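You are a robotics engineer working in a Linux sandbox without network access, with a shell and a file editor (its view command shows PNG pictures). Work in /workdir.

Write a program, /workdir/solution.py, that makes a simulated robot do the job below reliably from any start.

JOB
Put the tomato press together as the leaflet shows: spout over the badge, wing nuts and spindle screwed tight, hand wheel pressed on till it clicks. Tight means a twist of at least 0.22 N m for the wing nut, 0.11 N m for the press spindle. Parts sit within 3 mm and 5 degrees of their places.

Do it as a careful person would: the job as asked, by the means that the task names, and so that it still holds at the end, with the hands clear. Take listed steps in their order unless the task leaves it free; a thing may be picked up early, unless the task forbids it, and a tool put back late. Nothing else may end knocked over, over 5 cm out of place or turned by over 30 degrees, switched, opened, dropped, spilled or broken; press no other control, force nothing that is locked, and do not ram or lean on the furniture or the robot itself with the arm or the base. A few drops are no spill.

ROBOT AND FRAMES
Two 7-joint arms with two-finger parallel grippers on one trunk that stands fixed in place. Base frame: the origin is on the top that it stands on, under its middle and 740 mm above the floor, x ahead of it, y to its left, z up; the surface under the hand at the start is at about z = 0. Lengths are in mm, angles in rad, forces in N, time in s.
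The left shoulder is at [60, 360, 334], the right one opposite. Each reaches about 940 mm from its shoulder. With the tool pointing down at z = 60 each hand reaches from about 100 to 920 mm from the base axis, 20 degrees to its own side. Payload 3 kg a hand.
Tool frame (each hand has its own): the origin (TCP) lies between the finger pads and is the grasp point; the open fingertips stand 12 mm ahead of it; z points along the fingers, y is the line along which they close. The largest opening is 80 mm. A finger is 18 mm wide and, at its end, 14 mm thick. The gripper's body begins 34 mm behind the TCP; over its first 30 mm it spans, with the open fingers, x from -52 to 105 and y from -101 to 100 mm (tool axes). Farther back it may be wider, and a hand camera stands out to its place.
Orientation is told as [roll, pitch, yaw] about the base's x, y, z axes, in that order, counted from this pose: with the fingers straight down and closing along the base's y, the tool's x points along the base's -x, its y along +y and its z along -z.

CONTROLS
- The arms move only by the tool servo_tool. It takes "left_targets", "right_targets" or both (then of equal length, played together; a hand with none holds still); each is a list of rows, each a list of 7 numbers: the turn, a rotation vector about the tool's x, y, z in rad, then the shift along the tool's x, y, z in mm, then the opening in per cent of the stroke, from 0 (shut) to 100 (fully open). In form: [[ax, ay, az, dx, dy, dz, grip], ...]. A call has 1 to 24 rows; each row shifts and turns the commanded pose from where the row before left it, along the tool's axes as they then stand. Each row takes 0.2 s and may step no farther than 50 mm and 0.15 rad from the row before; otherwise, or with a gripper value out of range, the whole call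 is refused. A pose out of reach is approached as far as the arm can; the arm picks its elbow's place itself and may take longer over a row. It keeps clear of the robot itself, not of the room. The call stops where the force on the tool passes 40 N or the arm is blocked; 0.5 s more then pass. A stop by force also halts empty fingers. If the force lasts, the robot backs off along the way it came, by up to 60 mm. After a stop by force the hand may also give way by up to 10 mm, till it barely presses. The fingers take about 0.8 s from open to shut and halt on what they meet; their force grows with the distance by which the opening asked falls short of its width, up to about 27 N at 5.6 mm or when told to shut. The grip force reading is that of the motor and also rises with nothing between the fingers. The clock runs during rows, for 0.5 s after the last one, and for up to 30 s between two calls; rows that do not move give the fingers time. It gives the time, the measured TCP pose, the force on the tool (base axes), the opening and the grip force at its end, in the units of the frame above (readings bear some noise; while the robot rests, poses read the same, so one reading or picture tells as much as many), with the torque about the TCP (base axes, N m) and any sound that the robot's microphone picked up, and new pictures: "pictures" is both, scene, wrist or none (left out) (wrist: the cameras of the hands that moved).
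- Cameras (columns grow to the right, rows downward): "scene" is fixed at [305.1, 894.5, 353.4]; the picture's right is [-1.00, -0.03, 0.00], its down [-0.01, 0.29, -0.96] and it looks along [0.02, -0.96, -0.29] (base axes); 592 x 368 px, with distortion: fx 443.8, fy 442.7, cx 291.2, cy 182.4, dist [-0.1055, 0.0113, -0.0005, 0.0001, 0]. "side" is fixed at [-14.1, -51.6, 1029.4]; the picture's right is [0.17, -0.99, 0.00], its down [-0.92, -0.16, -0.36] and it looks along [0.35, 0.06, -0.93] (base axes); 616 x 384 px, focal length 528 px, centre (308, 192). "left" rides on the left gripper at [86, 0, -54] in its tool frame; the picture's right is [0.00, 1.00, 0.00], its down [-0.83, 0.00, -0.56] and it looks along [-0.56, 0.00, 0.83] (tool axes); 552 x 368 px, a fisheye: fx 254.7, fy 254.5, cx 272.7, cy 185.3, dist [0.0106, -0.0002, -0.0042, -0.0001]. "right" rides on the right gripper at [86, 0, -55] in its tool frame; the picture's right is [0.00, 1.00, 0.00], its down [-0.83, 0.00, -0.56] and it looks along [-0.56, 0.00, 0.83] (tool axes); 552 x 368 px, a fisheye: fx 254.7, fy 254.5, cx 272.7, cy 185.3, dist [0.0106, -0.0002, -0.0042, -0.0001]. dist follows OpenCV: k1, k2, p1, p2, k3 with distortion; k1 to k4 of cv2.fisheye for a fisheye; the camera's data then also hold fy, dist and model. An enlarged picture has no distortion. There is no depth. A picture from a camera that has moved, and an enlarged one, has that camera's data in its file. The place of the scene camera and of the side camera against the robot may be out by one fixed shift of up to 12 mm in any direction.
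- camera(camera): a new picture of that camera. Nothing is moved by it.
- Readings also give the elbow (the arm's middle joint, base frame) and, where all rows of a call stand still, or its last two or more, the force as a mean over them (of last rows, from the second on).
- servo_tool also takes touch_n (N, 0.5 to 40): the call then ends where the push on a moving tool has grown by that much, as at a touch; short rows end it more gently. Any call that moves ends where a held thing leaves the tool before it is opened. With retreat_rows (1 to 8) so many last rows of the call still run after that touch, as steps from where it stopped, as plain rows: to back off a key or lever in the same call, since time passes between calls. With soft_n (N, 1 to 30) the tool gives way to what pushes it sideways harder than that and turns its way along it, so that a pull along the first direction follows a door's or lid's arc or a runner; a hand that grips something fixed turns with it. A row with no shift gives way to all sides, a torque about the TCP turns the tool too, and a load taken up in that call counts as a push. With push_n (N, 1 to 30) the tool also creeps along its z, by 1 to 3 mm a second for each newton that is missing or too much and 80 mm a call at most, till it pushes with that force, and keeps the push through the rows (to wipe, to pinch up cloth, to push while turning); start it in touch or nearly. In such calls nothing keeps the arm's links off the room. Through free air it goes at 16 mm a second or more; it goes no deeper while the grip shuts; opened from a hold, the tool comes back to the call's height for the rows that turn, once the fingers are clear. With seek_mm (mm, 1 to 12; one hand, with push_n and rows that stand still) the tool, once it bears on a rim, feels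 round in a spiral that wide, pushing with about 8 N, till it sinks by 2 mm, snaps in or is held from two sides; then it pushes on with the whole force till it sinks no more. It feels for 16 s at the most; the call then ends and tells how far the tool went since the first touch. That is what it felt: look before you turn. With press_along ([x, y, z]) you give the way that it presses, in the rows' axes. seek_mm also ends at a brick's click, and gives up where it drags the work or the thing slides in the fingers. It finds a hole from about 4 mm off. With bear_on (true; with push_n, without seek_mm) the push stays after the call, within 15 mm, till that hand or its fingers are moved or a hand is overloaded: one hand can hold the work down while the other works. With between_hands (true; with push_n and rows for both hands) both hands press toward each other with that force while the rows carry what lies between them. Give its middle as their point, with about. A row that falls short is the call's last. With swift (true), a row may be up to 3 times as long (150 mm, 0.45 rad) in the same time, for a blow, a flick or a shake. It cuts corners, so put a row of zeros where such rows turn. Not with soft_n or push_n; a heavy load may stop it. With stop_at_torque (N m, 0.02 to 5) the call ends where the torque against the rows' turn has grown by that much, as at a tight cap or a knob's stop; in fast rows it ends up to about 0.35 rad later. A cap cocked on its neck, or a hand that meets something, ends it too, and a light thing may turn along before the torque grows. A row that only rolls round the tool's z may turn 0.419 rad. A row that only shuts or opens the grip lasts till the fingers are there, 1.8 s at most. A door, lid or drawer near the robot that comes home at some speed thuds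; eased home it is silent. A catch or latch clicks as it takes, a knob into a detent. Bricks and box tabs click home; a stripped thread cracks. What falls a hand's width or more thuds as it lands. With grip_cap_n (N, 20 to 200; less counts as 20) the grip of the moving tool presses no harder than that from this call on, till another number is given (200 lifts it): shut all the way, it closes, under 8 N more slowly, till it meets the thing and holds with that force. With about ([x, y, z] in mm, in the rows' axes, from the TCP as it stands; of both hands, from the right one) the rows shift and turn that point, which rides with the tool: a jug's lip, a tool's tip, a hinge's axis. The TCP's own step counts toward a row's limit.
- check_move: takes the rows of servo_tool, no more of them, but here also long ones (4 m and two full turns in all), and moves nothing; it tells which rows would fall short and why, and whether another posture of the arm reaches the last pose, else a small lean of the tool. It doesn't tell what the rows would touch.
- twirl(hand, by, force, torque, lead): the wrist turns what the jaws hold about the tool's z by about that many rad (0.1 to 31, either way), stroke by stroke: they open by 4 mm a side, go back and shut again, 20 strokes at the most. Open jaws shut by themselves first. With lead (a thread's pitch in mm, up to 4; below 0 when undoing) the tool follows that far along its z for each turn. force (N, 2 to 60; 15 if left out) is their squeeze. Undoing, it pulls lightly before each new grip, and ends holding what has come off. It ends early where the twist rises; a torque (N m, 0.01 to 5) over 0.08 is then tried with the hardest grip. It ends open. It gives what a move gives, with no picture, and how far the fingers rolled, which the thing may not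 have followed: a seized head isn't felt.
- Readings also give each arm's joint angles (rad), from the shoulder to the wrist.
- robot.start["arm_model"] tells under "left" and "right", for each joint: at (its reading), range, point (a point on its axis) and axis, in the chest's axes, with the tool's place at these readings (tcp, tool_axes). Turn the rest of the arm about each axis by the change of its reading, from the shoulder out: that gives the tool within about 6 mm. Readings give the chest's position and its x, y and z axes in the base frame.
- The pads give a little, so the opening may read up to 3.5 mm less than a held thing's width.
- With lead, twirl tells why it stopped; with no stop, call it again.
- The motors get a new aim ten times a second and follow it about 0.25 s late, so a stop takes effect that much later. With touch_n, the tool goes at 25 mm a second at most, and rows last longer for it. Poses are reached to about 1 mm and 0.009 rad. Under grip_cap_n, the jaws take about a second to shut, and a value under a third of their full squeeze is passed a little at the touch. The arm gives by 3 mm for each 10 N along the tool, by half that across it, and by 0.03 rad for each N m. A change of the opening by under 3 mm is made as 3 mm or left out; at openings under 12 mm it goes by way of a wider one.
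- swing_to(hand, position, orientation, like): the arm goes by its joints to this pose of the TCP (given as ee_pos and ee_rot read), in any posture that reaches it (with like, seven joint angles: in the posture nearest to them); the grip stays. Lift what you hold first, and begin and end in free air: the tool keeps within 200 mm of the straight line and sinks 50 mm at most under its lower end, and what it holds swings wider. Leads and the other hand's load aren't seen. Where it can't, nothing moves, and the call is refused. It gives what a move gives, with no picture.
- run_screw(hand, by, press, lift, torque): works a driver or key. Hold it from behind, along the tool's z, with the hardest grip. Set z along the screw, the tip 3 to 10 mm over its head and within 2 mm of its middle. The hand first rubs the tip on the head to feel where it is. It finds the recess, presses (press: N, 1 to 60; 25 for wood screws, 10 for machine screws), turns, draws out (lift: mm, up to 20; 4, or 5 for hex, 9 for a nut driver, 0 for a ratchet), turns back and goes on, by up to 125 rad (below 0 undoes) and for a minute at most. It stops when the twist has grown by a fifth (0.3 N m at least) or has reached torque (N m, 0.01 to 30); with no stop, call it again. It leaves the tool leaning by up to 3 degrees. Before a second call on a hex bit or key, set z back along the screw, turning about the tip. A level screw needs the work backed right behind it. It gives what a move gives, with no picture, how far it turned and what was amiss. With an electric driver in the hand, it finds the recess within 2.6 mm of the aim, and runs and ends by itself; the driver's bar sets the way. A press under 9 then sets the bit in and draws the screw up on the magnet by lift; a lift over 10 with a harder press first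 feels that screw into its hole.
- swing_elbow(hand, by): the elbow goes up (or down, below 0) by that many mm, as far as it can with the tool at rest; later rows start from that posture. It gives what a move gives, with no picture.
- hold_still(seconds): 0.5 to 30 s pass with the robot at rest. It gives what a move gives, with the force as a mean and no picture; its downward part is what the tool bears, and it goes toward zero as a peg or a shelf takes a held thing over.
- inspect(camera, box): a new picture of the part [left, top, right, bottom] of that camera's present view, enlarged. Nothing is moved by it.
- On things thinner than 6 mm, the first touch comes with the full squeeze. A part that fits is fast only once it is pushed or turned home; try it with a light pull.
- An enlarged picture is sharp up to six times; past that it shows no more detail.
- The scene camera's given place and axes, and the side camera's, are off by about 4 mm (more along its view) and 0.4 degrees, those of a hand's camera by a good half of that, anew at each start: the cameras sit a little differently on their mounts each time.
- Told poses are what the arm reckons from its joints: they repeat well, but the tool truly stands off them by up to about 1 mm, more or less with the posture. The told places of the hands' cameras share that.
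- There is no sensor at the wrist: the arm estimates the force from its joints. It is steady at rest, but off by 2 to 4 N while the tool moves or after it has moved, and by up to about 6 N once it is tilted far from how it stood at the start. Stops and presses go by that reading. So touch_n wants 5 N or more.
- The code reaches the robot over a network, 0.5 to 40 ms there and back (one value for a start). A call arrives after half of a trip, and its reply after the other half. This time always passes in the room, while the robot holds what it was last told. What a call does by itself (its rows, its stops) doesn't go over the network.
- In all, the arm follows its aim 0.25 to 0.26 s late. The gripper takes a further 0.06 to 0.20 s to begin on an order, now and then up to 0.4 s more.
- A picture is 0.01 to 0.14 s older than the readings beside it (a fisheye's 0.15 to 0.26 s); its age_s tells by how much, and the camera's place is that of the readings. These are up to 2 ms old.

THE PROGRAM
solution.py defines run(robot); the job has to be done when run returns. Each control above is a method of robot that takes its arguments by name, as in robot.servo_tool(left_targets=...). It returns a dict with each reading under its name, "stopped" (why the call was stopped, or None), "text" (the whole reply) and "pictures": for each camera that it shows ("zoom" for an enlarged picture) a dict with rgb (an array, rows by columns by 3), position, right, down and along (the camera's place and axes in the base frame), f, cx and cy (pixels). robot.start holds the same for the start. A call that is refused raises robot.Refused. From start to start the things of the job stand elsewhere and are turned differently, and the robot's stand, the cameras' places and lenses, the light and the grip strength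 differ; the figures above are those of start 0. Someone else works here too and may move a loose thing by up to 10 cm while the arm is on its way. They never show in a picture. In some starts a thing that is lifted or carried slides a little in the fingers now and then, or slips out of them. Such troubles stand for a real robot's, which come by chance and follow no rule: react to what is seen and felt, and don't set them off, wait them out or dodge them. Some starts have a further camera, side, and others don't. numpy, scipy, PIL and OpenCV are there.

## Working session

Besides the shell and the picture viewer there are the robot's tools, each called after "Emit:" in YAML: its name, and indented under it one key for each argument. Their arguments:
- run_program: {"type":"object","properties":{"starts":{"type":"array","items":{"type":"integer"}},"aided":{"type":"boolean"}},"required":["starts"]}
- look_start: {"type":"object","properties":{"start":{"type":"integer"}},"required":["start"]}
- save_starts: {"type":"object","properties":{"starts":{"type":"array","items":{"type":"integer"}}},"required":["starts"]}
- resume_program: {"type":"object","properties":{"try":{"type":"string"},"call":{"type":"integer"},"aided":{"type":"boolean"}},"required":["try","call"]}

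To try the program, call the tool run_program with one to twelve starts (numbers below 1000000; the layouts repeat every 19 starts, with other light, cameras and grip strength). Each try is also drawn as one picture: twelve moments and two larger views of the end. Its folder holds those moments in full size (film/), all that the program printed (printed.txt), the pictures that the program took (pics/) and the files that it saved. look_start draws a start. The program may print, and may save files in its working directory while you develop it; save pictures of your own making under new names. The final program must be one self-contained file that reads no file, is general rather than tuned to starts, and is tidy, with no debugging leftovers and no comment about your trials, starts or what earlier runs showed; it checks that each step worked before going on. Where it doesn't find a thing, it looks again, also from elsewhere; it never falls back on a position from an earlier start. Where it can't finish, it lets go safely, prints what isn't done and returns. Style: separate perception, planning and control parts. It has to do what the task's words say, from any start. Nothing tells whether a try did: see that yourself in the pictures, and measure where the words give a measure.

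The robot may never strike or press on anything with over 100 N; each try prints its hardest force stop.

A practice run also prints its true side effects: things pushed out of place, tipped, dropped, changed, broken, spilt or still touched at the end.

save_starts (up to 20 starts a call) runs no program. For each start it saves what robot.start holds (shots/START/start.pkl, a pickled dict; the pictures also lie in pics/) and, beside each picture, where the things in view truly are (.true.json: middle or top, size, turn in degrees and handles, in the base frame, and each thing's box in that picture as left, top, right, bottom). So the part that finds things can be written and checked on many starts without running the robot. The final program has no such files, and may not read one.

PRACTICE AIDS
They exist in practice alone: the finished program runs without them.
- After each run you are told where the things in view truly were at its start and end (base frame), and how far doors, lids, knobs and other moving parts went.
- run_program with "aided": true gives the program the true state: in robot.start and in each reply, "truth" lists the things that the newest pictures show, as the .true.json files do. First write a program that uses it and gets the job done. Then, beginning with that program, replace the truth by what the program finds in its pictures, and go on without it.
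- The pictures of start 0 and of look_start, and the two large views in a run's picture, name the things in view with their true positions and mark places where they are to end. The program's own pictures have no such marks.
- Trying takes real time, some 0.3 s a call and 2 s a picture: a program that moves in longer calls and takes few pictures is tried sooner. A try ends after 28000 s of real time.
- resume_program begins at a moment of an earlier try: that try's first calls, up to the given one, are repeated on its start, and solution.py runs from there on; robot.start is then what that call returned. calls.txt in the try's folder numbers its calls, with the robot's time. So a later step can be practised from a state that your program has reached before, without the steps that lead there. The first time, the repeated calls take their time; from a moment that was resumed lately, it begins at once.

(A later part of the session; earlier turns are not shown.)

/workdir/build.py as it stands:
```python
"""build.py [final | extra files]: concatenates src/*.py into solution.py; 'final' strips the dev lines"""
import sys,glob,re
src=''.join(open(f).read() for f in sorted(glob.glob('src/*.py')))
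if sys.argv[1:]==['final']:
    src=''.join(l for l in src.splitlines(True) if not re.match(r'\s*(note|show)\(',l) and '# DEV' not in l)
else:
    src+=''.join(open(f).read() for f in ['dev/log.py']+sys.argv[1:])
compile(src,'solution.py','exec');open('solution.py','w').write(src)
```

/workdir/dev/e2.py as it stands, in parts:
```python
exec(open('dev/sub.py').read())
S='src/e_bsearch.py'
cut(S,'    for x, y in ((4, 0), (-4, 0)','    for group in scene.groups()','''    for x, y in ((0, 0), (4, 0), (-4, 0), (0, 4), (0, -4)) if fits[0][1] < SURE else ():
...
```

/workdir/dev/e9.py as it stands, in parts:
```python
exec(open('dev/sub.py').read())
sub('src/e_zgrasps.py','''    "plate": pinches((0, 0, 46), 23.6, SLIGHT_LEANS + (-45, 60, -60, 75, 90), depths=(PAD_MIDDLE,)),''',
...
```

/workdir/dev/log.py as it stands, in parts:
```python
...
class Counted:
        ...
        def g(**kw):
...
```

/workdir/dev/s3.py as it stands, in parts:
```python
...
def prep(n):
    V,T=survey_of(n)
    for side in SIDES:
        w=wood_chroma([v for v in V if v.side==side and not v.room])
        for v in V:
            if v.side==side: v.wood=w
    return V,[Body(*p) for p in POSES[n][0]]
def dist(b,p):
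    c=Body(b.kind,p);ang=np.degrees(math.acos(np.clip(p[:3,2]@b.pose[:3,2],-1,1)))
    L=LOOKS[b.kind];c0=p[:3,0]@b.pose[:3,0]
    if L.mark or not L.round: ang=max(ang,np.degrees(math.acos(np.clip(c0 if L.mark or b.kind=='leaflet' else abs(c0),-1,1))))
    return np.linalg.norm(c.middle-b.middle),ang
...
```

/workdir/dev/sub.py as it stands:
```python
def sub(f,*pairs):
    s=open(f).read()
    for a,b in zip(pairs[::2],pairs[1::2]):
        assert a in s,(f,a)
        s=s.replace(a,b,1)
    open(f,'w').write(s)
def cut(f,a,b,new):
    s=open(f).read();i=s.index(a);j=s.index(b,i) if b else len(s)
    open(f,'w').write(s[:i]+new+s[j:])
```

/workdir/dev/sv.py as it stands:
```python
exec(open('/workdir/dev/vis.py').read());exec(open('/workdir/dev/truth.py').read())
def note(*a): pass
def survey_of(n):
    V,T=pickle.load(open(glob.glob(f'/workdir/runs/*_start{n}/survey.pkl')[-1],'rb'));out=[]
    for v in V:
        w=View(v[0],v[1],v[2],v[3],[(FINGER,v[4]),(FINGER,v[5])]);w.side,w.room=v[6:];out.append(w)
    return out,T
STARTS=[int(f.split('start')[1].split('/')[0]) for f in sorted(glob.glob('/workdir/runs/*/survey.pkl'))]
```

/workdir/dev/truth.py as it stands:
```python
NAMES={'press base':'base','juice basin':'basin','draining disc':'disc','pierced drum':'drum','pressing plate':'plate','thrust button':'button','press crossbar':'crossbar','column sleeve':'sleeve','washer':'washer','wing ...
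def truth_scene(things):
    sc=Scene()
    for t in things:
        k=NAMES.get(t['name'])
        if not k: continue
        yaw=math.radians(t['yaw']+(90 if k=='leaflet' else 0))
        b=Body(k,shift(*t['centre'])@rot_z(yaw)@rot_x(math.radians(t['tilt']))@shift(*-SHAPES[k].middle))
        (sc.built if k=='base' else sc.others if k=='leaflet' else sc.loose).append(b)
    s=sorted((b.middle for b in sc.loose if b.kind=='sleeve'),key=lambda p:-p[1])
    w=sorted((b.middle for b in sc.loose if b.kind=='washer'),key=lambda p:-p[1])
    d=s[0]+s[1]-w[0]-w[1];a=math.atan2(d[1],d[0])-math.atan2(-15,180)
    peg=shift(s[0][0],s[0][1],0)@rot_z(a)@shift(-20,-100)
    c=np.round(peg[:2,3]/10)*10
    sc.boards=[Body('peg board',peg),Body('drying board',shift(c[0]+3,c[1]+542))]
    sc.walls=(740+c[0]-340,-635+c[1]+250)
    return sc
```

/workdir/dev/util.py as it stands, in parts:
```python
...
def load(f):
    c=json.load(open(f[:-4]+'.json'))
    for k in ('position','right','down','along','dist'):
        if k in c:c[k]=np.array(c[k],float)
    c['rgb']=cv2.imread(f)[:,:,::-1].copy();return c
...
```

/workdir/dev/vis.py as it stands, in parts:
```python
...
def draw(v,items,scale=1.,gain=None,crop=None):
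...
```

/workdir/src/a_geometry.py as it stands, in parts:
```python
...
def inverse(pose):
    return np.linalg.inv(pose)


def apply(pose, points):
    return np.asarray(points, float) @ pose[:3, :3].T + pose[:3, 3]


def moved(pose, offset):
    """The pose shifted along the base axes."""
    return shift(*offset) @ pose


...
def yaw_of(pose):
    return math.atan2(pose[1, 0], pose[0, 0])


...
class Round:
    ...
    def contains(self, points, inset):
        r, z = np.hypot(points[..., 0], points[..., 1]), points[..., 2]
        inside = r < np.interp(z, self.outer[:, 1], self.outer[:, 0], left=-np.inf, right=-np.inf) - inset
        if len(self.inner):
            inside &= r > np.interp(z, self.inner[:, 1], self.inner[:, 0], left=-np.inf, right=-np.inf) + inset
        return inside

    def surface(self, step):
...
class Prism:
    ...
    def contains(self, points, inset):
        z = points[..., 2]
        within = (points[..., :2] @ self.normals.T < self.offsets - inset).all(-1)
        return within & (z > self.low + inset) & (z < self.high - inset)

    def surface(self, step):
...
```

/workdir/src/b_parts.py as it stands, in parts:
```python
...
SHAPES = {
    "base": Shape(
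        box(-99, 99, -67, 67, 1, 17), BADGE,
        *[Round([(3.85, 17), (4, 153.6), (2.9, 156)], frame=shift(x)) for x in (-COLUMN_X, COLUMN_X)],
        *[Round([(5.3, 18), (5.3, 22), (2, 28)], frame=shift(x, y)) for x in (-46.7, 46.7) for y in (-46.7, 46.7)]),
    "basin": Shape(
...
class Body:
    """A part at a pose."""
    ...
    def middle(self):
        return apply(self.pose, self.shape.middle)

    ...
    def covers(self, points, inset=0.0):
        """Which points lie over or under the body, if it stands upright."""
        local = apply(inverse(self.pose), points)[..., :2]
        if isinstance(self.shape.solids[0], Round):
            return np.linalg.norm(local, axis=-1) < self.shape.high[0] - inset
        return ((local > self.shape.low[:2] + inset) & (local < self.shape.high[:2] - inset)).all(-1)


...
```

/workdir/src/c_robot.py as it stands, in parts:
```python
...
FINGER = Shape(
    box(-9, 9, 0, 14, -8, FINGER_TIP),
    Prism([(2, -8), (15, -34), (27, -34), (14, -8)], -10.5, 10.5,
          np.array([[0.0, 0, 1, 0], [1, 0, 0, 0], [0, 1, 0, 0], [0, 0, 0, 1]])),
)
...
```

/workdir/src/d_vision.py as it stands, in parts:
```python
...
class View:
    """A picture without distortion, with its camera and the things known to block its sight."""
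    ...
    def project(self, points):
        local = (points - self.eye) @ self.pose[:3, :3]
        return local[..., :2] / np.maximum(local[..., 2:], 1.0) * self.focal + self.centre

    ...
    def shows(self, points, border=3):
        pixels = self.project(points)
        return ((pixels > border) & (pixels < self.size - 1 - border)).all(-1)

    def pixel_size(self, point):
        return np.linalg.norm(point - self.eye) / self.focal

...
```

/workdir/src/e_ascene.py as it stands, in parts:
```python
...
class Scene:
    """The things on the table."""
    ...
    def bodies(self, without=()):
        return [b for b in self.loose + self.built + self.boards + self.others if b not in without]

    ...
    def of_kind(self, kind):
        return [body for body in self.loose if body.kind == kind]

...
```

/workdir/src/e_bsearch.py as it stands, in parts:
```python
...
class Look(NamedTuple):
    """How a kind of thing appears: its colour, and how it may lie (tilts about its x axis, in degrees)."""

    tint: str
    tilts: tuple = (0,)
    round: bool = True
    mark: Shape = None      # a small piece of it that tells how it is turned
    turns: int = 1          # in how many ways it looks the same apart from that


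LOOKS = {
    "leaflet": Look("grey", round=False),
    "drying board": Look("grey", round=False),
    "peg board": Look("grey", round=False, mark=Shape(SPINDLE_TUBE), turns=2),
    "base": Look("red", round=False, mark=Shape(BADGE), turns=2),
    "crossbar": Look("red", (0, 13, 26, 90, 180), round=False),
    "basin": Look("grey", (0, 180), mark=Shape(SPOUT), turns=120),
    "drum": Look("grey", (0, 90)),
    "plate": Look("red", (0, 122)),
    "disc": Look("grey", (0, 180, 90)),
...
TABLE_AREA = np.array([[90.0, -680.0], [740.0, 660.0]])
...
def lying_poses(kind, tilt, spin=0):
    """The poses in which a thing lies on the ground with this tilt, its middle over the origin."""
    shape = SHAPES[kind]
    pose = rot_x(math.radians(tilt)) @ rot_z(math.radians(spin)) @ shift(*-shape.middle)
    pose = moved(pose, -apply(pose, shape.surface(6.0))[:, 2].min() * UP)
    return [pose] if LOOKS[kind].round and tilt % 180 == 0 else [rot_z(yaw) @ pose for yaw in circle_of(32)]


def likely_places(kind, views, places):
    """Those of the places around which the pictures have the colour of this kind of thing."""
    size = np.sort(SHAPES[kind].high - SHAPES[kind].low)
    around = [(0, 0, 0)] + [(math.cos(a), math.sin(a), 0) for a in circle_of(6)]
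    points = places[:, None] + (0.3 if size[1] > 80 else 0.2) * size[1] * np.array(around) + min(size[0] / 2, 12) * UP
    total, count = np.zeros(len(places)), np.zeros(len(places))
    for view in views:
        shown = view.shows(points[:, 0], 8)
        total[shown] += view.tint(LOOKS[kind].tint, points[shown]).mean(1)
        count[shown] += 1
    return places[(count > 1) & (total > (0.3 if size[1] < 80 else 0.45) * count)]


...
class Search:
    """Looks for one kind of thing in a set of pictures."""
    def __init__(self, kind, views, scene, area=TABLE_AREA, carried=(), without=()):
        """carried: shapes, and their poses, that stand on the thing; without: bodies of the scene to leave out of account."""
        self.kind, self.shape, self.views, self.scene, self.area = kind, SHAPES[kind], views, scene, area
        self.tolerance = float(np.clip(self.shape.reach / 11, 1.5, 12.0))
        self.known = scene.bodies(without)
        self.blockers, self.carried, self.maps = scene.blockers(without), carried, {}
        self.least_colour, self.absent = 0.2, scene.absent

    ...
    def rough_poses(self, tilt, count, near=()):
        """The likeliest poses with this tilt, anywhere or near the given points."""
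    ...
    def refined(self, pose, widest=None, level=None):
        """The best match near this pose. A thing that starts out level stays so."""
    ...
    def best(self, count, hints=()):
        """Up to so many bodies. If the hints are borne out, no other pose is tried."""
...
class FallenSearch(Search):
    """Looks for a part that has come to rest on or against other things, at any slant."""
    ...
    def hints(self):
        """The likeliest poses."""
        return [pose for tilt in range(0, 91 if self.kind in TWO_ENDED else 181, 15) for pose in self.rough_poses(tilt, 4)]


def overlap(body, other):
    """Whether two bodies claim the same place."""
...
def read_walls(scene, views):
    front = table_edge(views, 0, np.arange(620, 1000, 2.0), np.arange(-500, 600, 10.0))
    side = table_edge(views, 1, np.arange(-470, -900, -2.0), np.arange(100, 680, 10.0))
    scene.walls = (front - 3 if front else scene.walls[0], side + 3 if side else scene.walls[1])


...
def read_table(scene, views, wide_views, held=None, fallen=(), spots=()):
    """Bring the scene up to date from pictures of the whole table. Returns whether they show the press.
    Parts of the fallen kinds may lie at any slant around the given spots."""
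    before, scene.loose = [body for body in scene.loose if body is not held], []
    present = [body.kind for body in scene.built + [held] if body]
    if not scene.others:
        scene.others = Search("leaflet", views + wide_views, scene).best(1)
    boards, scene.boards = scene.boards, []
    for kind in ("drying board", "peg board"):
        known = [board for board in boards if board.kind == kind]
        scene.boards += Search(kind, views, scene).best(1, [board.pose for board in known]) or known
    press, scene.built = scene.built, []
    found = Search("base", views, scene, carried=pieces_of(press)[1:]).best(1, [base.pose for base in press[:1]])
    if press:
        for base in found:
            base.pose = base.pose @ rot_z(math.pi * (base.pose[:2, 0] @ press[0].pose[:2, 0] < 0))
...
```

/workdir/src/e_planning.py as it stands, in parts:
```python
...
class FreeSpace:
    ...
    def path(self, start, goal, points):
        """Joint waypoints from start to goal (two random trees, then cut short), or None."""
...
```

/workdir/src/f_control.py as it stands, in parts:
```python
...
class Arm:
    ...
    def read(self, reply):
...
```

```bash
cd /workdir && cat dev/v1.py; echo ----; cat dev/s3.py; cat /tmp/dry.txt
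```

```text
exec(open('/workdir/dev/p1.py').read().split("if __name__")[0]);exec(open('/workdir/dev/sv.py').read())
def crop(v,p,r,size=190):
    c=v.project(np.array(p));k=r/v.pixel_size(np.array(p))
    M=np.array([[size/2/k,0,size/2-c[0]*size/2/k],[0,size/2/k,size/2-c[1]*size/2/k]])
    im=v.rgb[:,:,::-1].astype(np.float32);im=np.clip(255*(im*200/np.percentile(im,97)/255)**.75,0,255).astype(np.uint8)
    return cv2.warpAffine(im,M,(size,size),flags=cv2.INTER_CUBIC)
rows=[]
for a in sys.argv[1:]:
    n,x,y,z,r=map(int,a.split(','));V,_=survey_of(n);p=np.array([x,y,z],float)
    vs=sorted([v for v in V if not v.room],key=lambda v:np.abs(v.project(p)-v.size/2).max())[:2]
    im=np.vstack([crop(v,p,r) for v in vs]);cv2.putText(im,a,(2,12),0,.4,(0,255,255));rows.append(im)
while len(rows)%6: rows.append(rows[0]*0)
cv2.imwrite('v/a.jpg',np.vstack([np.hstack(rows[i:i+6]) for i in range(0,len(rows),6)]))
----
exec(open('/workdir/dev/sv.py').read())
POSES=pickle.load(open('dev/poses.pkl','rb'))
def prep(n):
    V,T=survey_of(n)
    for side in SIDES:
        w=wood_chroma([v for v in V if v.side==side and not v.room])
        for v in V:
            if v.side==side: v.wood=w
    return V,[Body(*p) for p in POSES[n][0]]
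def dist(b,p):
    c=Body(b.kind,p);ang=np.degrees(math.acos(np.clip(p[:3,2]@b.pose[:3,2],-1,1)))
    L=LOOKS[b.kind];c0=p[:3,0]@b.pose[:3,0]
    if L.mark or not L.round: ang=max(ang,np.degrees(math.acos(np.clip(c0 if L.mark or b.kind=='leaflet' else abs(c0),-1,1))))
    return np.linalg.norm(c.middle-b.middle),ang
def note(*a): NOTES.append(a)
if __name__=='__main__':
  for n in map(int,sys.argv[1:]):
    V,B=prep(n);out=[];sc=Scene();T=time.time();NOTES=[]
    read_walls(sc,V);read_table(sc,[v for v in V if not v.room],[v for v in V if v.room]);t1=time.time()-T
    for rep in range(2):
      for b in B:
        x=min([dist(b,r.pose) for r in sc.bodies() if r.kind==b.kind]+[(999,0)])
        if x[0]>(3 if b.kind!='leaflet' else 9) or x[1]>8: out.append('%s!(%.0f,%.0f)'%(b.kind,*x))
      if rep==0: out.append(str([(x[0],[float(round(y[0],2)) for y in x[1]]) for x in NOTES if x[0] in GRASPS and any(y[0]<.66 for y in x[1][:sum(f.kind==x[0] for f in LEAFLET_STEPS)])]));read_table(sc,[v for v in V if not v.room],[]);out.append('|')
    print(n,'%.0fs %.0fs'%(t1,time.time()-T-t1),*out,flush=True)
    if 0: pickle.dump(([(b.kind,b.pose) for b in sc.bodies()],sc.walls),open(f'dev/found{n}.pkl','wb'))
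```

```bash
cd /workdir && cat > dev/v2.py <<'E'
exec(open('/workdir/dev/vis.py').read())
import os
from PIL import Image
def note(*a): print('  ',*a)
def load_sv(run,n):
    V=pickle.load(open(f'runs/{run}/sv_{n}.pkl','rb'))[0];S=pickle.load(open(f'runs/{run}/svs_{n}.pkl','rb'))
    cf=f'/tmp/sums_{run}.pkl'
    if not os.path.exists(cf):
        pickle.dump({int(np.asarray(Image.open(f).convert('RGB')).sum()):f for f in glob.glob(f'runs/{run}/pics/*.png')},open(cf,'wb'))
    sums=pickle.load(open(cf,'rb'));sh=dict(SHAPES,finger=FINGER);views=[]
    for s,pose,f,c,bl,wood in V:
        v=View(np.asarray(Image.open(sums[s]).convert('RGB')),pose,f,c,[(sh[k],p) for k,p in bl]);v.wood=wood;views.append(v)
    sc=Scene();g=lambda L:[Body(k,p) for k,p,_ in L]
    sc.loose,sc.built,sc.boards,sc.others,sc.walls=g(S['loose']),g(S['built']),g(S['boards']),g(S['others']),S['walls']
    return sc,views,S
if __name__=='__main__':
  for n in sys.argv[1:]:
    sc,views,S=load_sv('042_start89',n)
    print(n,S['kinds'],[(b.kind,b.middle.round()) for b in sc.loose if b.kind=='sleeve'],[b.kind for b in sc.built])
    sc.loose=[b for b in sc.loose if b.kind!='sleeve']
    for mode in ('old','new'):
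        t=time.time();s=Search('sleeve',views,sc)
        if mode=='new':
            s.least_colour=.7
            globals()['_lp']=likely_places;likely_places=lambda k,v,p:p
        print(mode,sum(map(len,s.tiles)));s.best(2);print('   %.1fs'%(time.time()-t))
        if mode=='new': likely_places=_lp
E
timeout 500 python3 dev/v2.py 3033 3197; cat /tmp/dry.txt
```

```text
3033 {'sleeve', 'washer'} [('sleeve', array([ 523., -195.,  212.]))] ['base', 'basin', 'disc', 'drum', 'plate', 'button']
old 4034
   sleeve [(np.float64(0.19), array([338., 480.,  56.]), 0), (np.float64(0.17), array([487., 135.,  55.]), 0), (np.float64(0.17), array([364., 598.,   8.]), 89)]
   6.3s
new 13727
   sleeve [(np.float64(0.6), array([483., 200.,  55.]), 0), (np.float64(0.2), array([608., 255.,  55.]), 0), (np.float64(0.21), array([615., 252.,  10.]), 91)]
   8.9s
3197 {'sleeve', 'washer'} [] ['base', 'basin', 'disc', 'drum', 'plate', 'button']
old 3621
   sleeve [(np.float64(0.18), array([338., 480.,  56.]), 0), (np.float64(0.16), array([486., 135.,  54.]), 0), (np.float64(0.15), array([254.,  24.,  77.]), 0)]
   5.5s
new 13727
   sleeve [(np.float64(0.59), array([483., 200.,  55.]), 0), (np.float64(0.2), array([607., 255.,  55.]), 0), (np.float64(0.23), array([616., 253.,   9.]), 88)]
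   8.3s
0 0 ok 54s L>200 L>116 disc:l30> L>NO L>189 L>159 L>158 L>285 L>285 L>NO L>202 L>202 L>74 nut:l90> L>115 nut:r90> L>114 nut:r60> L>218 L>89 nut:r60>!10 L>217 L>109 spin:l90> L>NO spin:r60> L>235 L>NO
```

```bash
cd /workdir && cat > /tmp/a.py <<'E'
exec(open('/workdir/dev/v2.py').read().split("if __name__")[0])
sc,views,S=load_sv('042_start89','3197')
print([(b.kind,b.middle.round()) for b in sc.bodies()])
p=np.array([480,-297,10.]);ims=[]
for p in (np.array([480,-297,10.]),np.array([483,200,55.])):
  vs=[v for v in views if v.shows(p,20)]
  print(len(vs))
  for v in (vs*6)[:6]:
    c=v.project(p);k=80/v.pixel_size(p);size=260
    M=np.array([[size/2/k,0,size/2-c[0]*size/2/k],[0,size/2/k,size/2-c[1]*size/2/k]])
    im=v.rgb[:,:,::-1].astype(np.float32);im=np.clip(255*(im*200/np.percentile(im,97)/255)**.75,0,255).astype(np.uint8)
    ims.append(cv2.warpAffine(im,M,(size,size),flags=cv2.INTER_CUBIC))
cv2.imwrite('/tmp/a.jpg',np.vstack([np.hstack(ims[:6]),np.hstack(ims[6:])]))
E
python3 /tmp/a.py
```

```text
[('crossbar', array([305., 201.,  20.])), ('wheel', array([ 175., -339.,   21.])), ('washer', array([350., 155.,  10.])), ('washer', array([ 276., -265.,   10.])), ('spindle', array([ 368., -432.,   12.])), ('nut', array([ 317., -298.,   16.])), ('nut', array([ 151., -250.,   17.])), ('base', array([304.,  22.,  78.])), ('basin', array([307.,  32.,  31.])), ('disc', array([303.,  21.,  33.])), ('drum', array([303.,  20.,  55.])), ('plate', array([303.,  20.,  76.])), ('button', array([303.,  20., 107.])), ('drying board', array([295., 284.,   4.])), ('peg board', array([ 256., -253.,   21.])), ('leaflet', array([558., -85., 135.]))]
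9
4
```

View /tmp/a.jpg

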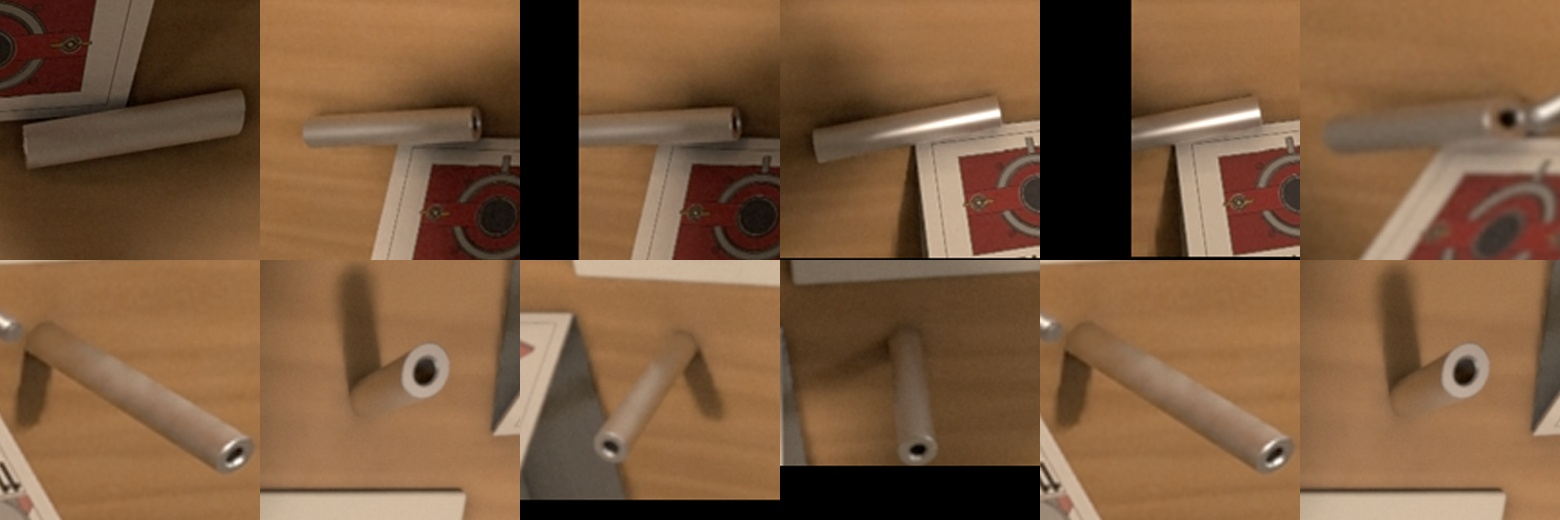

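```bash
cd /workdir && cat > /tmp/a.py <<'E'
exec(open('/workdir/dev/v2.py').read().split("if __name__")[0])
sc,views,S=load_sv('042_start89','3197')
s=Search('sleeve',views,sc)
P=np.concatenate(s.tiles);p=np.array([480,-297,0.]);print(np.sort(np.linalg.norm(P-p,axis=1))[:5],s.tolerance)
for pose in s.rough_poses(90,8):
    m=s.refined(pose);print(apply(pose,s.shape.middle).round(),pose[:3,2].round(2),m.body.middle.round(),round(m.likeness,2))
for pose in lying_poses('sleeve',90)[:16]:
    m=s.refined(moved(pose,p));
    if m.likeness>.2: print(pose[:3,2].round(2),m.body.middle.round(),m.body.pose[:3,2].round(2),round(m.likeness,2))
print(sc.others[0].covers(p),sc.others[0].shape.low,sc.others[0].shape.high,sc.others[0].pose)
E
python3 /tmp/a.py; cat /tmp/dry.txt; grep -n "def covers" -A8 src/*.py; grep -n "def resting_places" -A12 src/*.py
```

```text
[2.12  5.745 5.89  7.95  8.795] 5.085165299733743
[ 482. -296.   10.] [ 0.2  -0.98  0.  ] [ 480. -297.    7.] 0.75
[ 482. -296.   10.] [-0.2   0.98  0.  ] [ 480. -297.    7.] 0.75
[140. 658.  10.] [ 1. -0.  0.] [142. 661.   7.] 0.08
[140. 658.  10.] [-1.  0.  0.] [142. 660.   7.] 0.07
[ 546. -303.   10.] [-1.  0.  0.] [ 546. -299.    8.] 0.18
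[ 546. -303.   10.] [ 1. -0.  0.] [ 546. -298.    9.] 0.19
[261. 552.  10.] [0.98 0.2  0.  ] [263. 550.   8.] 0.06
[361. 601.  10.] [ 0.98 -0.2   0.  ] [364. 600.   7.] 0.26
[ 0. -1.  0.] [ 480. -297.    8.] [ 0.14 -0.99  0.  ] 0.75
[ 0.2  -0.98  0.  ] [ 480. -297.    8.] [ 0.14 -0.99  0.  ] 0.75
[ 0.38 -0.92  0.  ] [ 480. -297.    8.] [ 0.13 -0.99  0.  ] 0.75
[0.2  0.98 0.  ] [ 482. -297.    7.] [-0.03  1.   -0.01] 0.56
False [ -97. -210.   -0.] [ 97. 210. 268.] [[  1.      0.012   0.    557.649]
 [ -0.012   1.      0.    -84.69 ]
 [ -0.     -0.      1.      1.179]
 [  0.      0.      0.      1.   ]]
0 0 ok 54s L>200 L>116 disc:l30> L>NO L>189 L>159 L>158 L>285 L>285 L>NO L>202 L>202 L>74 nut:l90> L>115 nut:r90> L>114 nut:r60> L>218 L>89 nut:r60>!10 L>217 L>109 spin:l90> L>NO spin:r60> L>235 L>NO
3 0 ok 30s L>NO L>168 L>157 L>159 L>158 L>285 L>285 L>192 L>204 L>202 L>NO nut:r60> L>217 L>NO nut:r60> L>217 L>108 spin:l90> L>130 spin:r60> L>235 L>244
src/b_parts.py:76:    def covers(self, points, inset=0.0):
src/b_parts.py-77-        """Which points lie over or under the body, if it stands upright."""
src/b_parts.py-78-        local = apply(inverse(self.pose), points)[..., :2]
src/b_parts.py-79-        if isinstance(self.shape.solids[0], Round):
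src/b_parts.py-80-            return np.linalg.norm(local, axis=-1) < self.shape.high[0] - inset
src/b_parts.py-81-        return ((local > self.shape.low[:2] + inset) & (local < self.shape.high[:2] - inset)).all(-1)
src/b_parts.py-82-
src/b_parts.py-83-
src/b_parts.py-84-class Thread(NamedTuple):
src/e_ascene.py:102:    def resting_places(self, places):
src/e_ascene.py-103-        """Those of the places at which a thing could lie, each at the height of what it would lie on."""
src/e_ascene.py-104-        keep = (places[:, 0] < self.walls[0]) & (places[:, 1] > self.walls[1])
src/e_ascene.py-105-        places = places[keep]
src/e_ascene.py-106-        found = [places + self.ground(places + 20 * UP)[:, None] * UP]
src/e_ascene.py-107-        found += [places[body.covers(places)] + top * UP for body, top in self.flats() if top > 40]
src/e_ascene.py-108-        for peg in self.pegs(WASHER_PEGS):
src/e_ascene.py-109-            found.append(places[np.linalg.norm(places[:, :2] - peg[:2, 3], axis=1) < 12] + WASHER_PEG_TOP * UP)
src/e_ascene.py-110-        return np.concatenate(found)
src/e_ascene.py-111-
src/e_ascene.py-112-    def pegs(self, frames):
src/e_ascene.py-113-        return [board.pose @ frame for board in self.boards if board.kind == "peg board" for frame in frames]
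src/e_ascene.py-114-
```

```bash
cd /workdir && cat > /tmp/a.py <<'E'
exec(open('/workdir/dev/v2.py').read().split("if __name__")[0])
sc,views,S=load_sv('042_start89','3197')
s=Search('sleeve',views,sc)
m=s.refined(s.rough_poses(90,1)[0]);print(m.likeness,m.merit,[(o.kind,overlap(m.body,o)) for o in s.known])
L=sc.others[0];print(L.shape.contains(apply(inverse(L.pose), m.body.surface(6.0)), 1.0).mean())
print([ (apply(p,s.shape.middle).round()) for p in s.rough_poses(90,5)])
print([ (apply(p,s.shape.middle).round()) for p in s.rough_poses(0,5)])
E
python3 /tmp/a.py; grep -n -i "leaflet" src/b_parts.py; grep -n "def contains" -A12 src/a_geometry.py | head -60
```

```text
0.7462516841565378 1.1284018475543443 [('crossbar', np.False_), ('wheel', np.False_), ('washer', np.False_), ('washer', np.False_), ('spindle', np.False_), ('nut', np.False_), ('nut', np.False_), ('base', np.False_), ('basin', np.False_), ('disc', np.False_), ('drum', np.False_), ('plate', np.False_), ('button', np.False_), ('drying board', False), ('peg board', False), ('leaflet', np.True_)]
0.2801724137931034
[array([ 482., -296.,   10.]), array([ 482., -296.,   10.]), array([140., 658.,  10.]), array([140., 658.,  10.]), array([ 546., -303.,   10.])]
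[array([ 539., -296.,   55.]), array([489., 132.,  55.]), array([339., 480.,  55.]), array([254.,  32.,  77.]), array([  97., -409.,   55.])]
50:    "leaflet": Shape(Prism([(-97, 0), (97, 0), (97, 268), (48, 268)], -210, 210, rot_x(math.pi / 2))),
105:LEAFLET_STEPS = [
130:    def contains(self, points, inset):
131-        r, z = np.hypot(points[..., 0], points[..., 1]), points[..., 2]
132-        inside = r < np.interp(z, self.outer[:, 1], self.outer[:, 0], left=-np.inf, right=-np.inf) - inset
133-        if len(self.inner):
134-            inside &= r > np.interp(z, self.inner[:, 1], self.inner[:, 0], left=-np.inf, right=-np.inf) + inset
135-        return inside
136-
137-    def surface(self, step):
138-        low, high = self.outer[[0, -1], 1]
139-        ends = [(np.interp(z, self.inner[:, 1], self.inner[:, 0], left=0, right=0) if len(self.inner) else 0, z)
140-                for z in (low, high)]
141-        profile = [ends[0], *self.outer, ends[1]]
142-        points = []
--
181:    def contains(self, points, inset):
182-        z = points[..., 2]
183-        within = (points[..., :2] @ self.normals.T < self.offsets - inset).all(-1)
184-        return within & (z > self.low + inset) & (z < self.high - inset)
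185-
186-    def surface(self, step):
187-        border = np.concatenate([spaced(a, b, step)[:-1] for a, b in self.sides])
188-        points = [np.c_[border, np.full(len(border), z)] for z in spaced(self.low, self.high, step)]
189-        axes = [spaced(a, b, step) for a, b in zip(self.outline.min(0), self.outline.max(0))]
190-        grid = np.stack(np.meshgrid(*axes), -1).reshape(-1, 2)
191-        grid = grid[(grid @ self.normals.T < self.offsets - 0.1).all(-1)]
192-        points += [np.c_[grid, np.full(len(grid), z)] for z in (self.low, self.high)]
193-        return np.concatenate(points)
--
231:    def contains(self, points, inset=0.0):
232-        near = ((points > self.low - 1) & (points < self.high + 1)).all(-1)
233-        chosen = points[near]
234-        inside = np.zeros(len(chosen), bool)
235-        for solid in self.solids:
236-            inside |= solid.contains(apply(inverse(solid.frame), chosen), inset)
237-        near[near] = inside
238-        return near
239-
240-    def edges(self, eye, step):
241-        points, tangents = [], []
242-        for solid in self.solids:
243-            p, t = solid.edges(apply(inverse(solid.frame), eye), step)
```

```bash
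cd /workdir && cat > /tmp/a.py <<'E'
exec(open('/workdir/dev/v2.py').read().split("if __name__")[0])
sc,views,S=load_sv('042_start89','3197')
L=sc.others[0];ims=[]
vs=[v for v in views if v.shows(np.array([470,-280,10.]),20)]
for v in vs[:6]:
    ims.append(cv2.resize(draw(v,[(L.shape,L.pose)]),(520,346)))
cv2.imwrite('/tmp/a.jpg',np.vstack([np.hstack(ims[:3]),np.hstack(ims[3:])]))
E
python3 /tmp/a.py; python3 - <<'E'
import json,glob
for n in (13,32,51,70,89):
    for f in glob.glob(f'/workdir/shots/{n}/pics/*scene*.true.json'):
        d=json.load(open(f)); 
        L=d if isinstance(d,list) else d.get('things',d)
        for t in L:
            if 'leaf' in json.dumps(t): print(n,t)
E
grep -i leaflet runs/042_start89/printed.txt runs/042_start89/log.txt | head -5 | cut -c1-300
```

```text
13 {'name': 'press leaflet', 'centre': [556.0, -85.0, 133.0], 'size': [420.0, 193.0, 265.0], 'yaw': -91.0, 'tilt': 0, 'foot_top_z': [0.0, 265.0], 'box': [92, 78, 196, 256]}
runs/042_start89/log.txt:[56] leaflet [(np.float64(0.73), array([558.00, -85.00, 135.00]), 0), (np.float64(0.31), array([ 555.00, -333.00,  135.00]), 0)]
runs/042_start89/log.txt:[56] survey [('crossbar', array([ 419.00, -211.00,   18.00])), ('basin', array([410.00, 362.00,  21.00])), ('drum', array([384.00, 221.00,  41.00])), ('plate', array([220.00, 210.00,  40.00])), ('disc', array([206.00, 364.00,  19.00])), ('wheel', array([ 210.00, -341.00,   2
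runs/042_start89/log.txt:[117] survey [('crossbar', array([ 419.00, -211.00,   18.00])), ('basin', array([328.00,  64.00,  41.00])), ('drum', array([384.00, 222.00,  41.00])), ('plate', array([220.00, 210.00,  40.00])), ('disc', array([206.00, 364.00,  19.00])), ('wheel', array([ 210.00, -341.00,   
runs/042_start89/log.txt:[660] survey [('wheel', array([ 209.00, -340.00,   21.00])), ('washer', array([ 222.00, -192.00,   11.00])), ('spindle', array([ 368.00, -432.00,   12.00])), ('nut', array([ 237.00, -236.00,   17.00])), ('nut', array([ 185.00, -250.00,   17.00])), ('base', array([304.00,  21
runs/042_start89/log.txt:[712] survey [('wheel', array([ 210.00, -341.00,   21.00])), ('washer', array([ 226.00, -192.00,   18.00])), ('spindle', array([ 368.00, -432.00,   12.00])), ('nut', array([ 238.00, -236.00,   16.00])), ('nut', array([ 185.00, -250.00,   16.00])), ('base', array([303.00,  22
```

View /tmp/a.jpg

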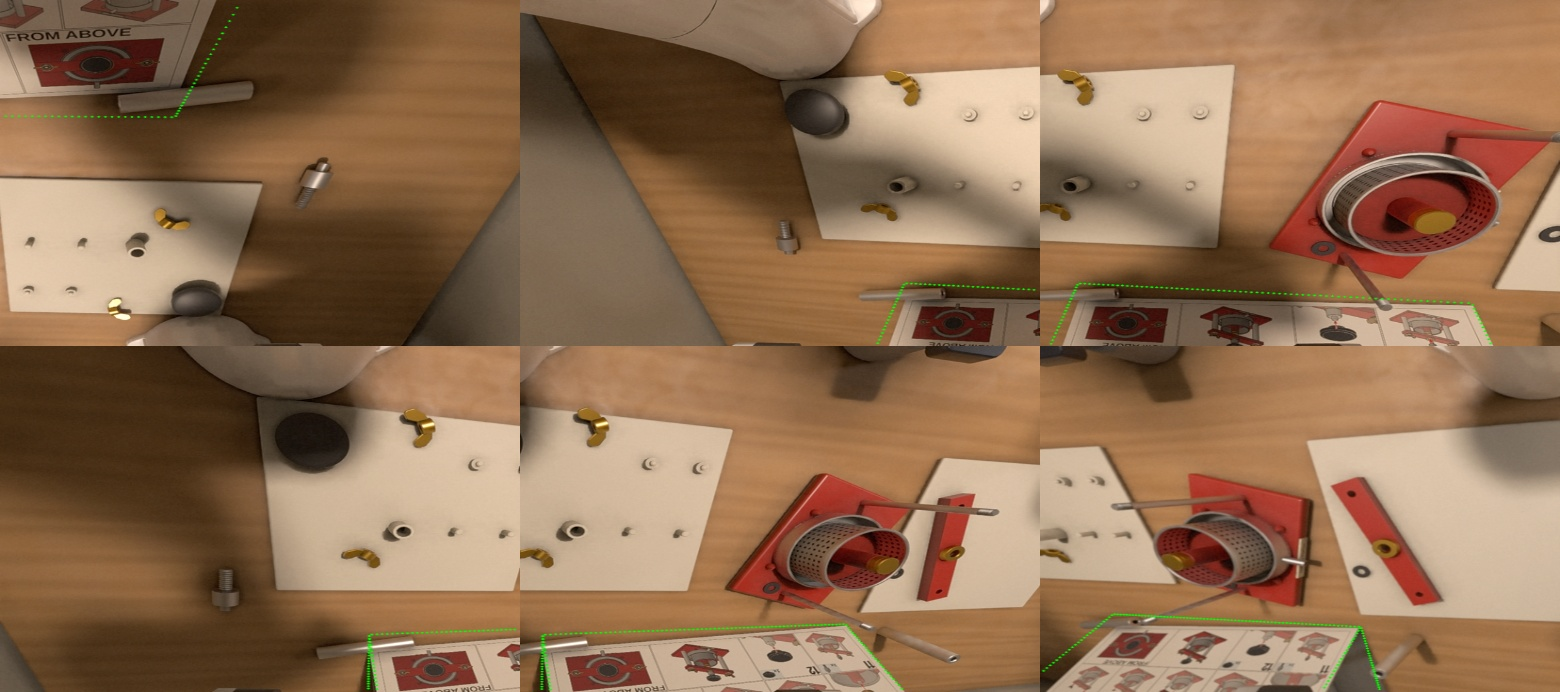

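```bash
cd /workdir && cat > dev/e10.py <<'E'
exec(open('dev/sub.py').read())
sub('src/e_bsearch.py','''    if not scene.others:
        scene.others = Search("leaflet", views + wide_views, scene).best(1)
''','''    known, scene.others = scene.others, []
    seen = Search("leaflet", views + wide_views, scene).best(1, [body.pose for body in known])
    scene.others = [body for body in seen if body.sure or not known] or known
''',
'''    turns: int = 1          # in how many ways it looks the same apart from that
''','''    turns: int = 1          # in how many ways it looks the same apart from that
    mirrors: bool = False   # whether it takes on the colour of what it stands on
''',
'''Look("grey", (0, 90)),
    "washer"''','''Look("grey", (0, 90), mirrors=True),
    "washer"''',
'''self.least_colour, self.absent = 0.2, scene.absent''','''self.least_colour, self.absent = 0.7 if LOOKS[kind].mirrors else 0.2, scene.absent''',
'''    size = np.sort(SHAPES[kind].high - SHAPES[kind].low)
    around''','''    size = np.sort(SHAPES[kind].high - SHAPES[kind].low)
    share = -1.0 if LOOKS[kind].mirrors else 0.3 if size[1] < 80 else 0.45
    around''',
'''(total > (0.3 if size[1] < 80 else 0.45) * count)]''','''(total > share * count)]''')
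E
python3 dev/e10.py; cat > /tmp/a.py <<'E'
exec(open('/workdir/dev/v2.py').read().split("if __name__")[0])
for n in sys.argv[1:]:
    sc,views,S=load_sv('042_start89',n);t=time.time()
    known, sc.others = sc.others, []
    seen = Search("leaflet", views, sc).best(1, [body.pose for body in known])
    print(n,'leaflet',[(b.sure,b.middle.round(),round(math.degrees(yaw_of(b.pose)),1)) for b in seen+known],'%.1fs'%(time.time()-t))
    sc.others=[body for body in seen if body.sure] or known
    print([b.middle.round() for b in sc.loose if b.kind=='sleeve'],[b.kind for b in sc.built])
    sc.loose=[b for b in sc.loose if b.kind!='sleeve'];t=time.time()
    Search('sleeve',views,sc).best(2);print('%.1fs'%(time.time()-t));t=time.time()
    if n=='3197':
        h=FallenSearch('sleeve',views,sc,np.clip(S['spots'][0][:2]+np.array([[-180],[180]]),*TABLE_AREA)).hints();print('fallen %.1fs'%(time.time()-t));Search('sleeve',views,sc).best(2,h);print('%.1fs'%(time.time()-t))
E
(timeout 500 python3 /tmp/a.py 3197 3361 > /tmp/o1.txt 2>&1 &); timeout 500 python3 /tmp/a.py 712 2729 2906; sleep 20; cat /tmp/o1.txt
```

```text
712 leaflet [(np.True_, array([557., -85., 137.]), -0.7), (True, array([558., -85., 135.]), -0.7)] 0.2s
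[] ['base', 'basin', 'disc', 'drum', 'plate', 'button', 'sleeve', 'sleeve', 'crossbar', 'washer']
   sleeve [(np.float64(0.26), array([ 517., -296.,    7.]), 62), (np.float64(0.17), array([225.,  47., 199.]), 0), (np.float64(0.18), array([133., 641.,   7.]), 81)]
9.5s
2729 leaflet [(np.True_, array([573., -79., 137.]), 3.1), (True, array([558., -85., 135.]), -0.7)] 0.2s
[] ['base', 'basin', 'disc', 'drum', 'plate', 'button']
   sleeve [(np.float64(0.75), array([ 480., -297.,    8.]), 90), (np.float64(0.6), array([483., 200.,  55.]), 0), (np.float64(0.3), array([336., 485.,  56.]), 0)]
10.8s
2906 leaflet [(np.True_, array([573., -79., 137.]), 3.1), (True, array([558., -85., 135.]), -0.7)] 0.2s
[] ['base', 'basin', 'disc', 'drum', 'plate', 'button']
   sleeve [(np.float64(0.73), array([ 480., -297.,    9.]), 90), (np.float64(0.59), array([483., 200.,  55.]), 0), (np.float64(0.27), array([333., 536.,  56.]), 0)]
10.9s
```

```bash
cd /workdir && sleep 30; cat /tmp/o1.txt; cat > /tmp/b.py <<'E'
exec(open('/workdir/dev/s3.py').read().split("if __name__")[0])
for n in map(int,sys.argv[1:]):
    V,B=prep(n);out=[];sc=Scene();T=time.time();NOTES=[]
    read_walls(sc,V);read_table(sc,[v for v in V if not v.room],[v for v in V if v.room]);t1=time.time()-T
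    for b in B:
        x=min([dist(b,r.pose) for r in sc.bodies() if r.kind==b.kind]+[(999,0)])
        if x[0]>(3 if b.kind!='leaflet' else 9) or x[1]>8: out.append('%s!(%.0f,%.0f)'%(b.kind,*x))
    print(n,'%.0fs'%t1,out,[(b.sure,b.middle.round()) for b in sc.of_kind('sleeve')],flush=True)
E
timeout 200 python3 /tmp/b.py 21 2>&1 | tail -5
```

```text
3197 leaflet [(np.True_, array([573., -79., 137.]), 3.1), (True, array([558., -85., 135.]), -0.7)] 0.2s
[] ['base', 'basin', 'disc', 'drum', 'plate', 'button']
   sleeve [(np.float64(0.75), array([ 480., -297.,    7.]), 90), (np.float64(0.59), array([483., 200.,  55.]), 0), (np.float64(0.26), array([341., 496.,  54.]), 0)]
11.2s
fallen 15.6s
   sleeve [(np.float64(0.75), array([ 480., -297.,    7.]), 90), (np.float64(0.59), array([483., 200.,  55.]), 0), (np.float64(0.26), array([341., 496.,  54.]), 0)]
34.0s
3361 leaflet [(np.True_, array([573., -79., 137.]), 3.2), (True, array([558., -85., 135.]), -0.7)] 0.2s
[] ['base', 'basin', 'disc', 'drum', 'plate', 'button']
   sleeve [(np.float64(0.75), array([ 480., -297.,    8.]), 90), (np.float64(0.6), array([483., 200.,  55.]), 0), (np.float64(0.27), array([333., 536.,  56.]), 0)]
10.0s
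21 44s ['disc!(4,0)', 'washer!(5,0)'] [(np.True_, array([ 362., -205.,   63.])), (np.True_, array([ 361., -150.,   63.]))]
```

```bash
cd /workdir && python3 build.py && cp -r src bak/src_11 && pgrep -fa "dry.py|mc.py"; free -m | head -2
```

```text
               total        used        free      shared  buff/cache   available
Mem:            3984         413        3239          13         588        3571
```

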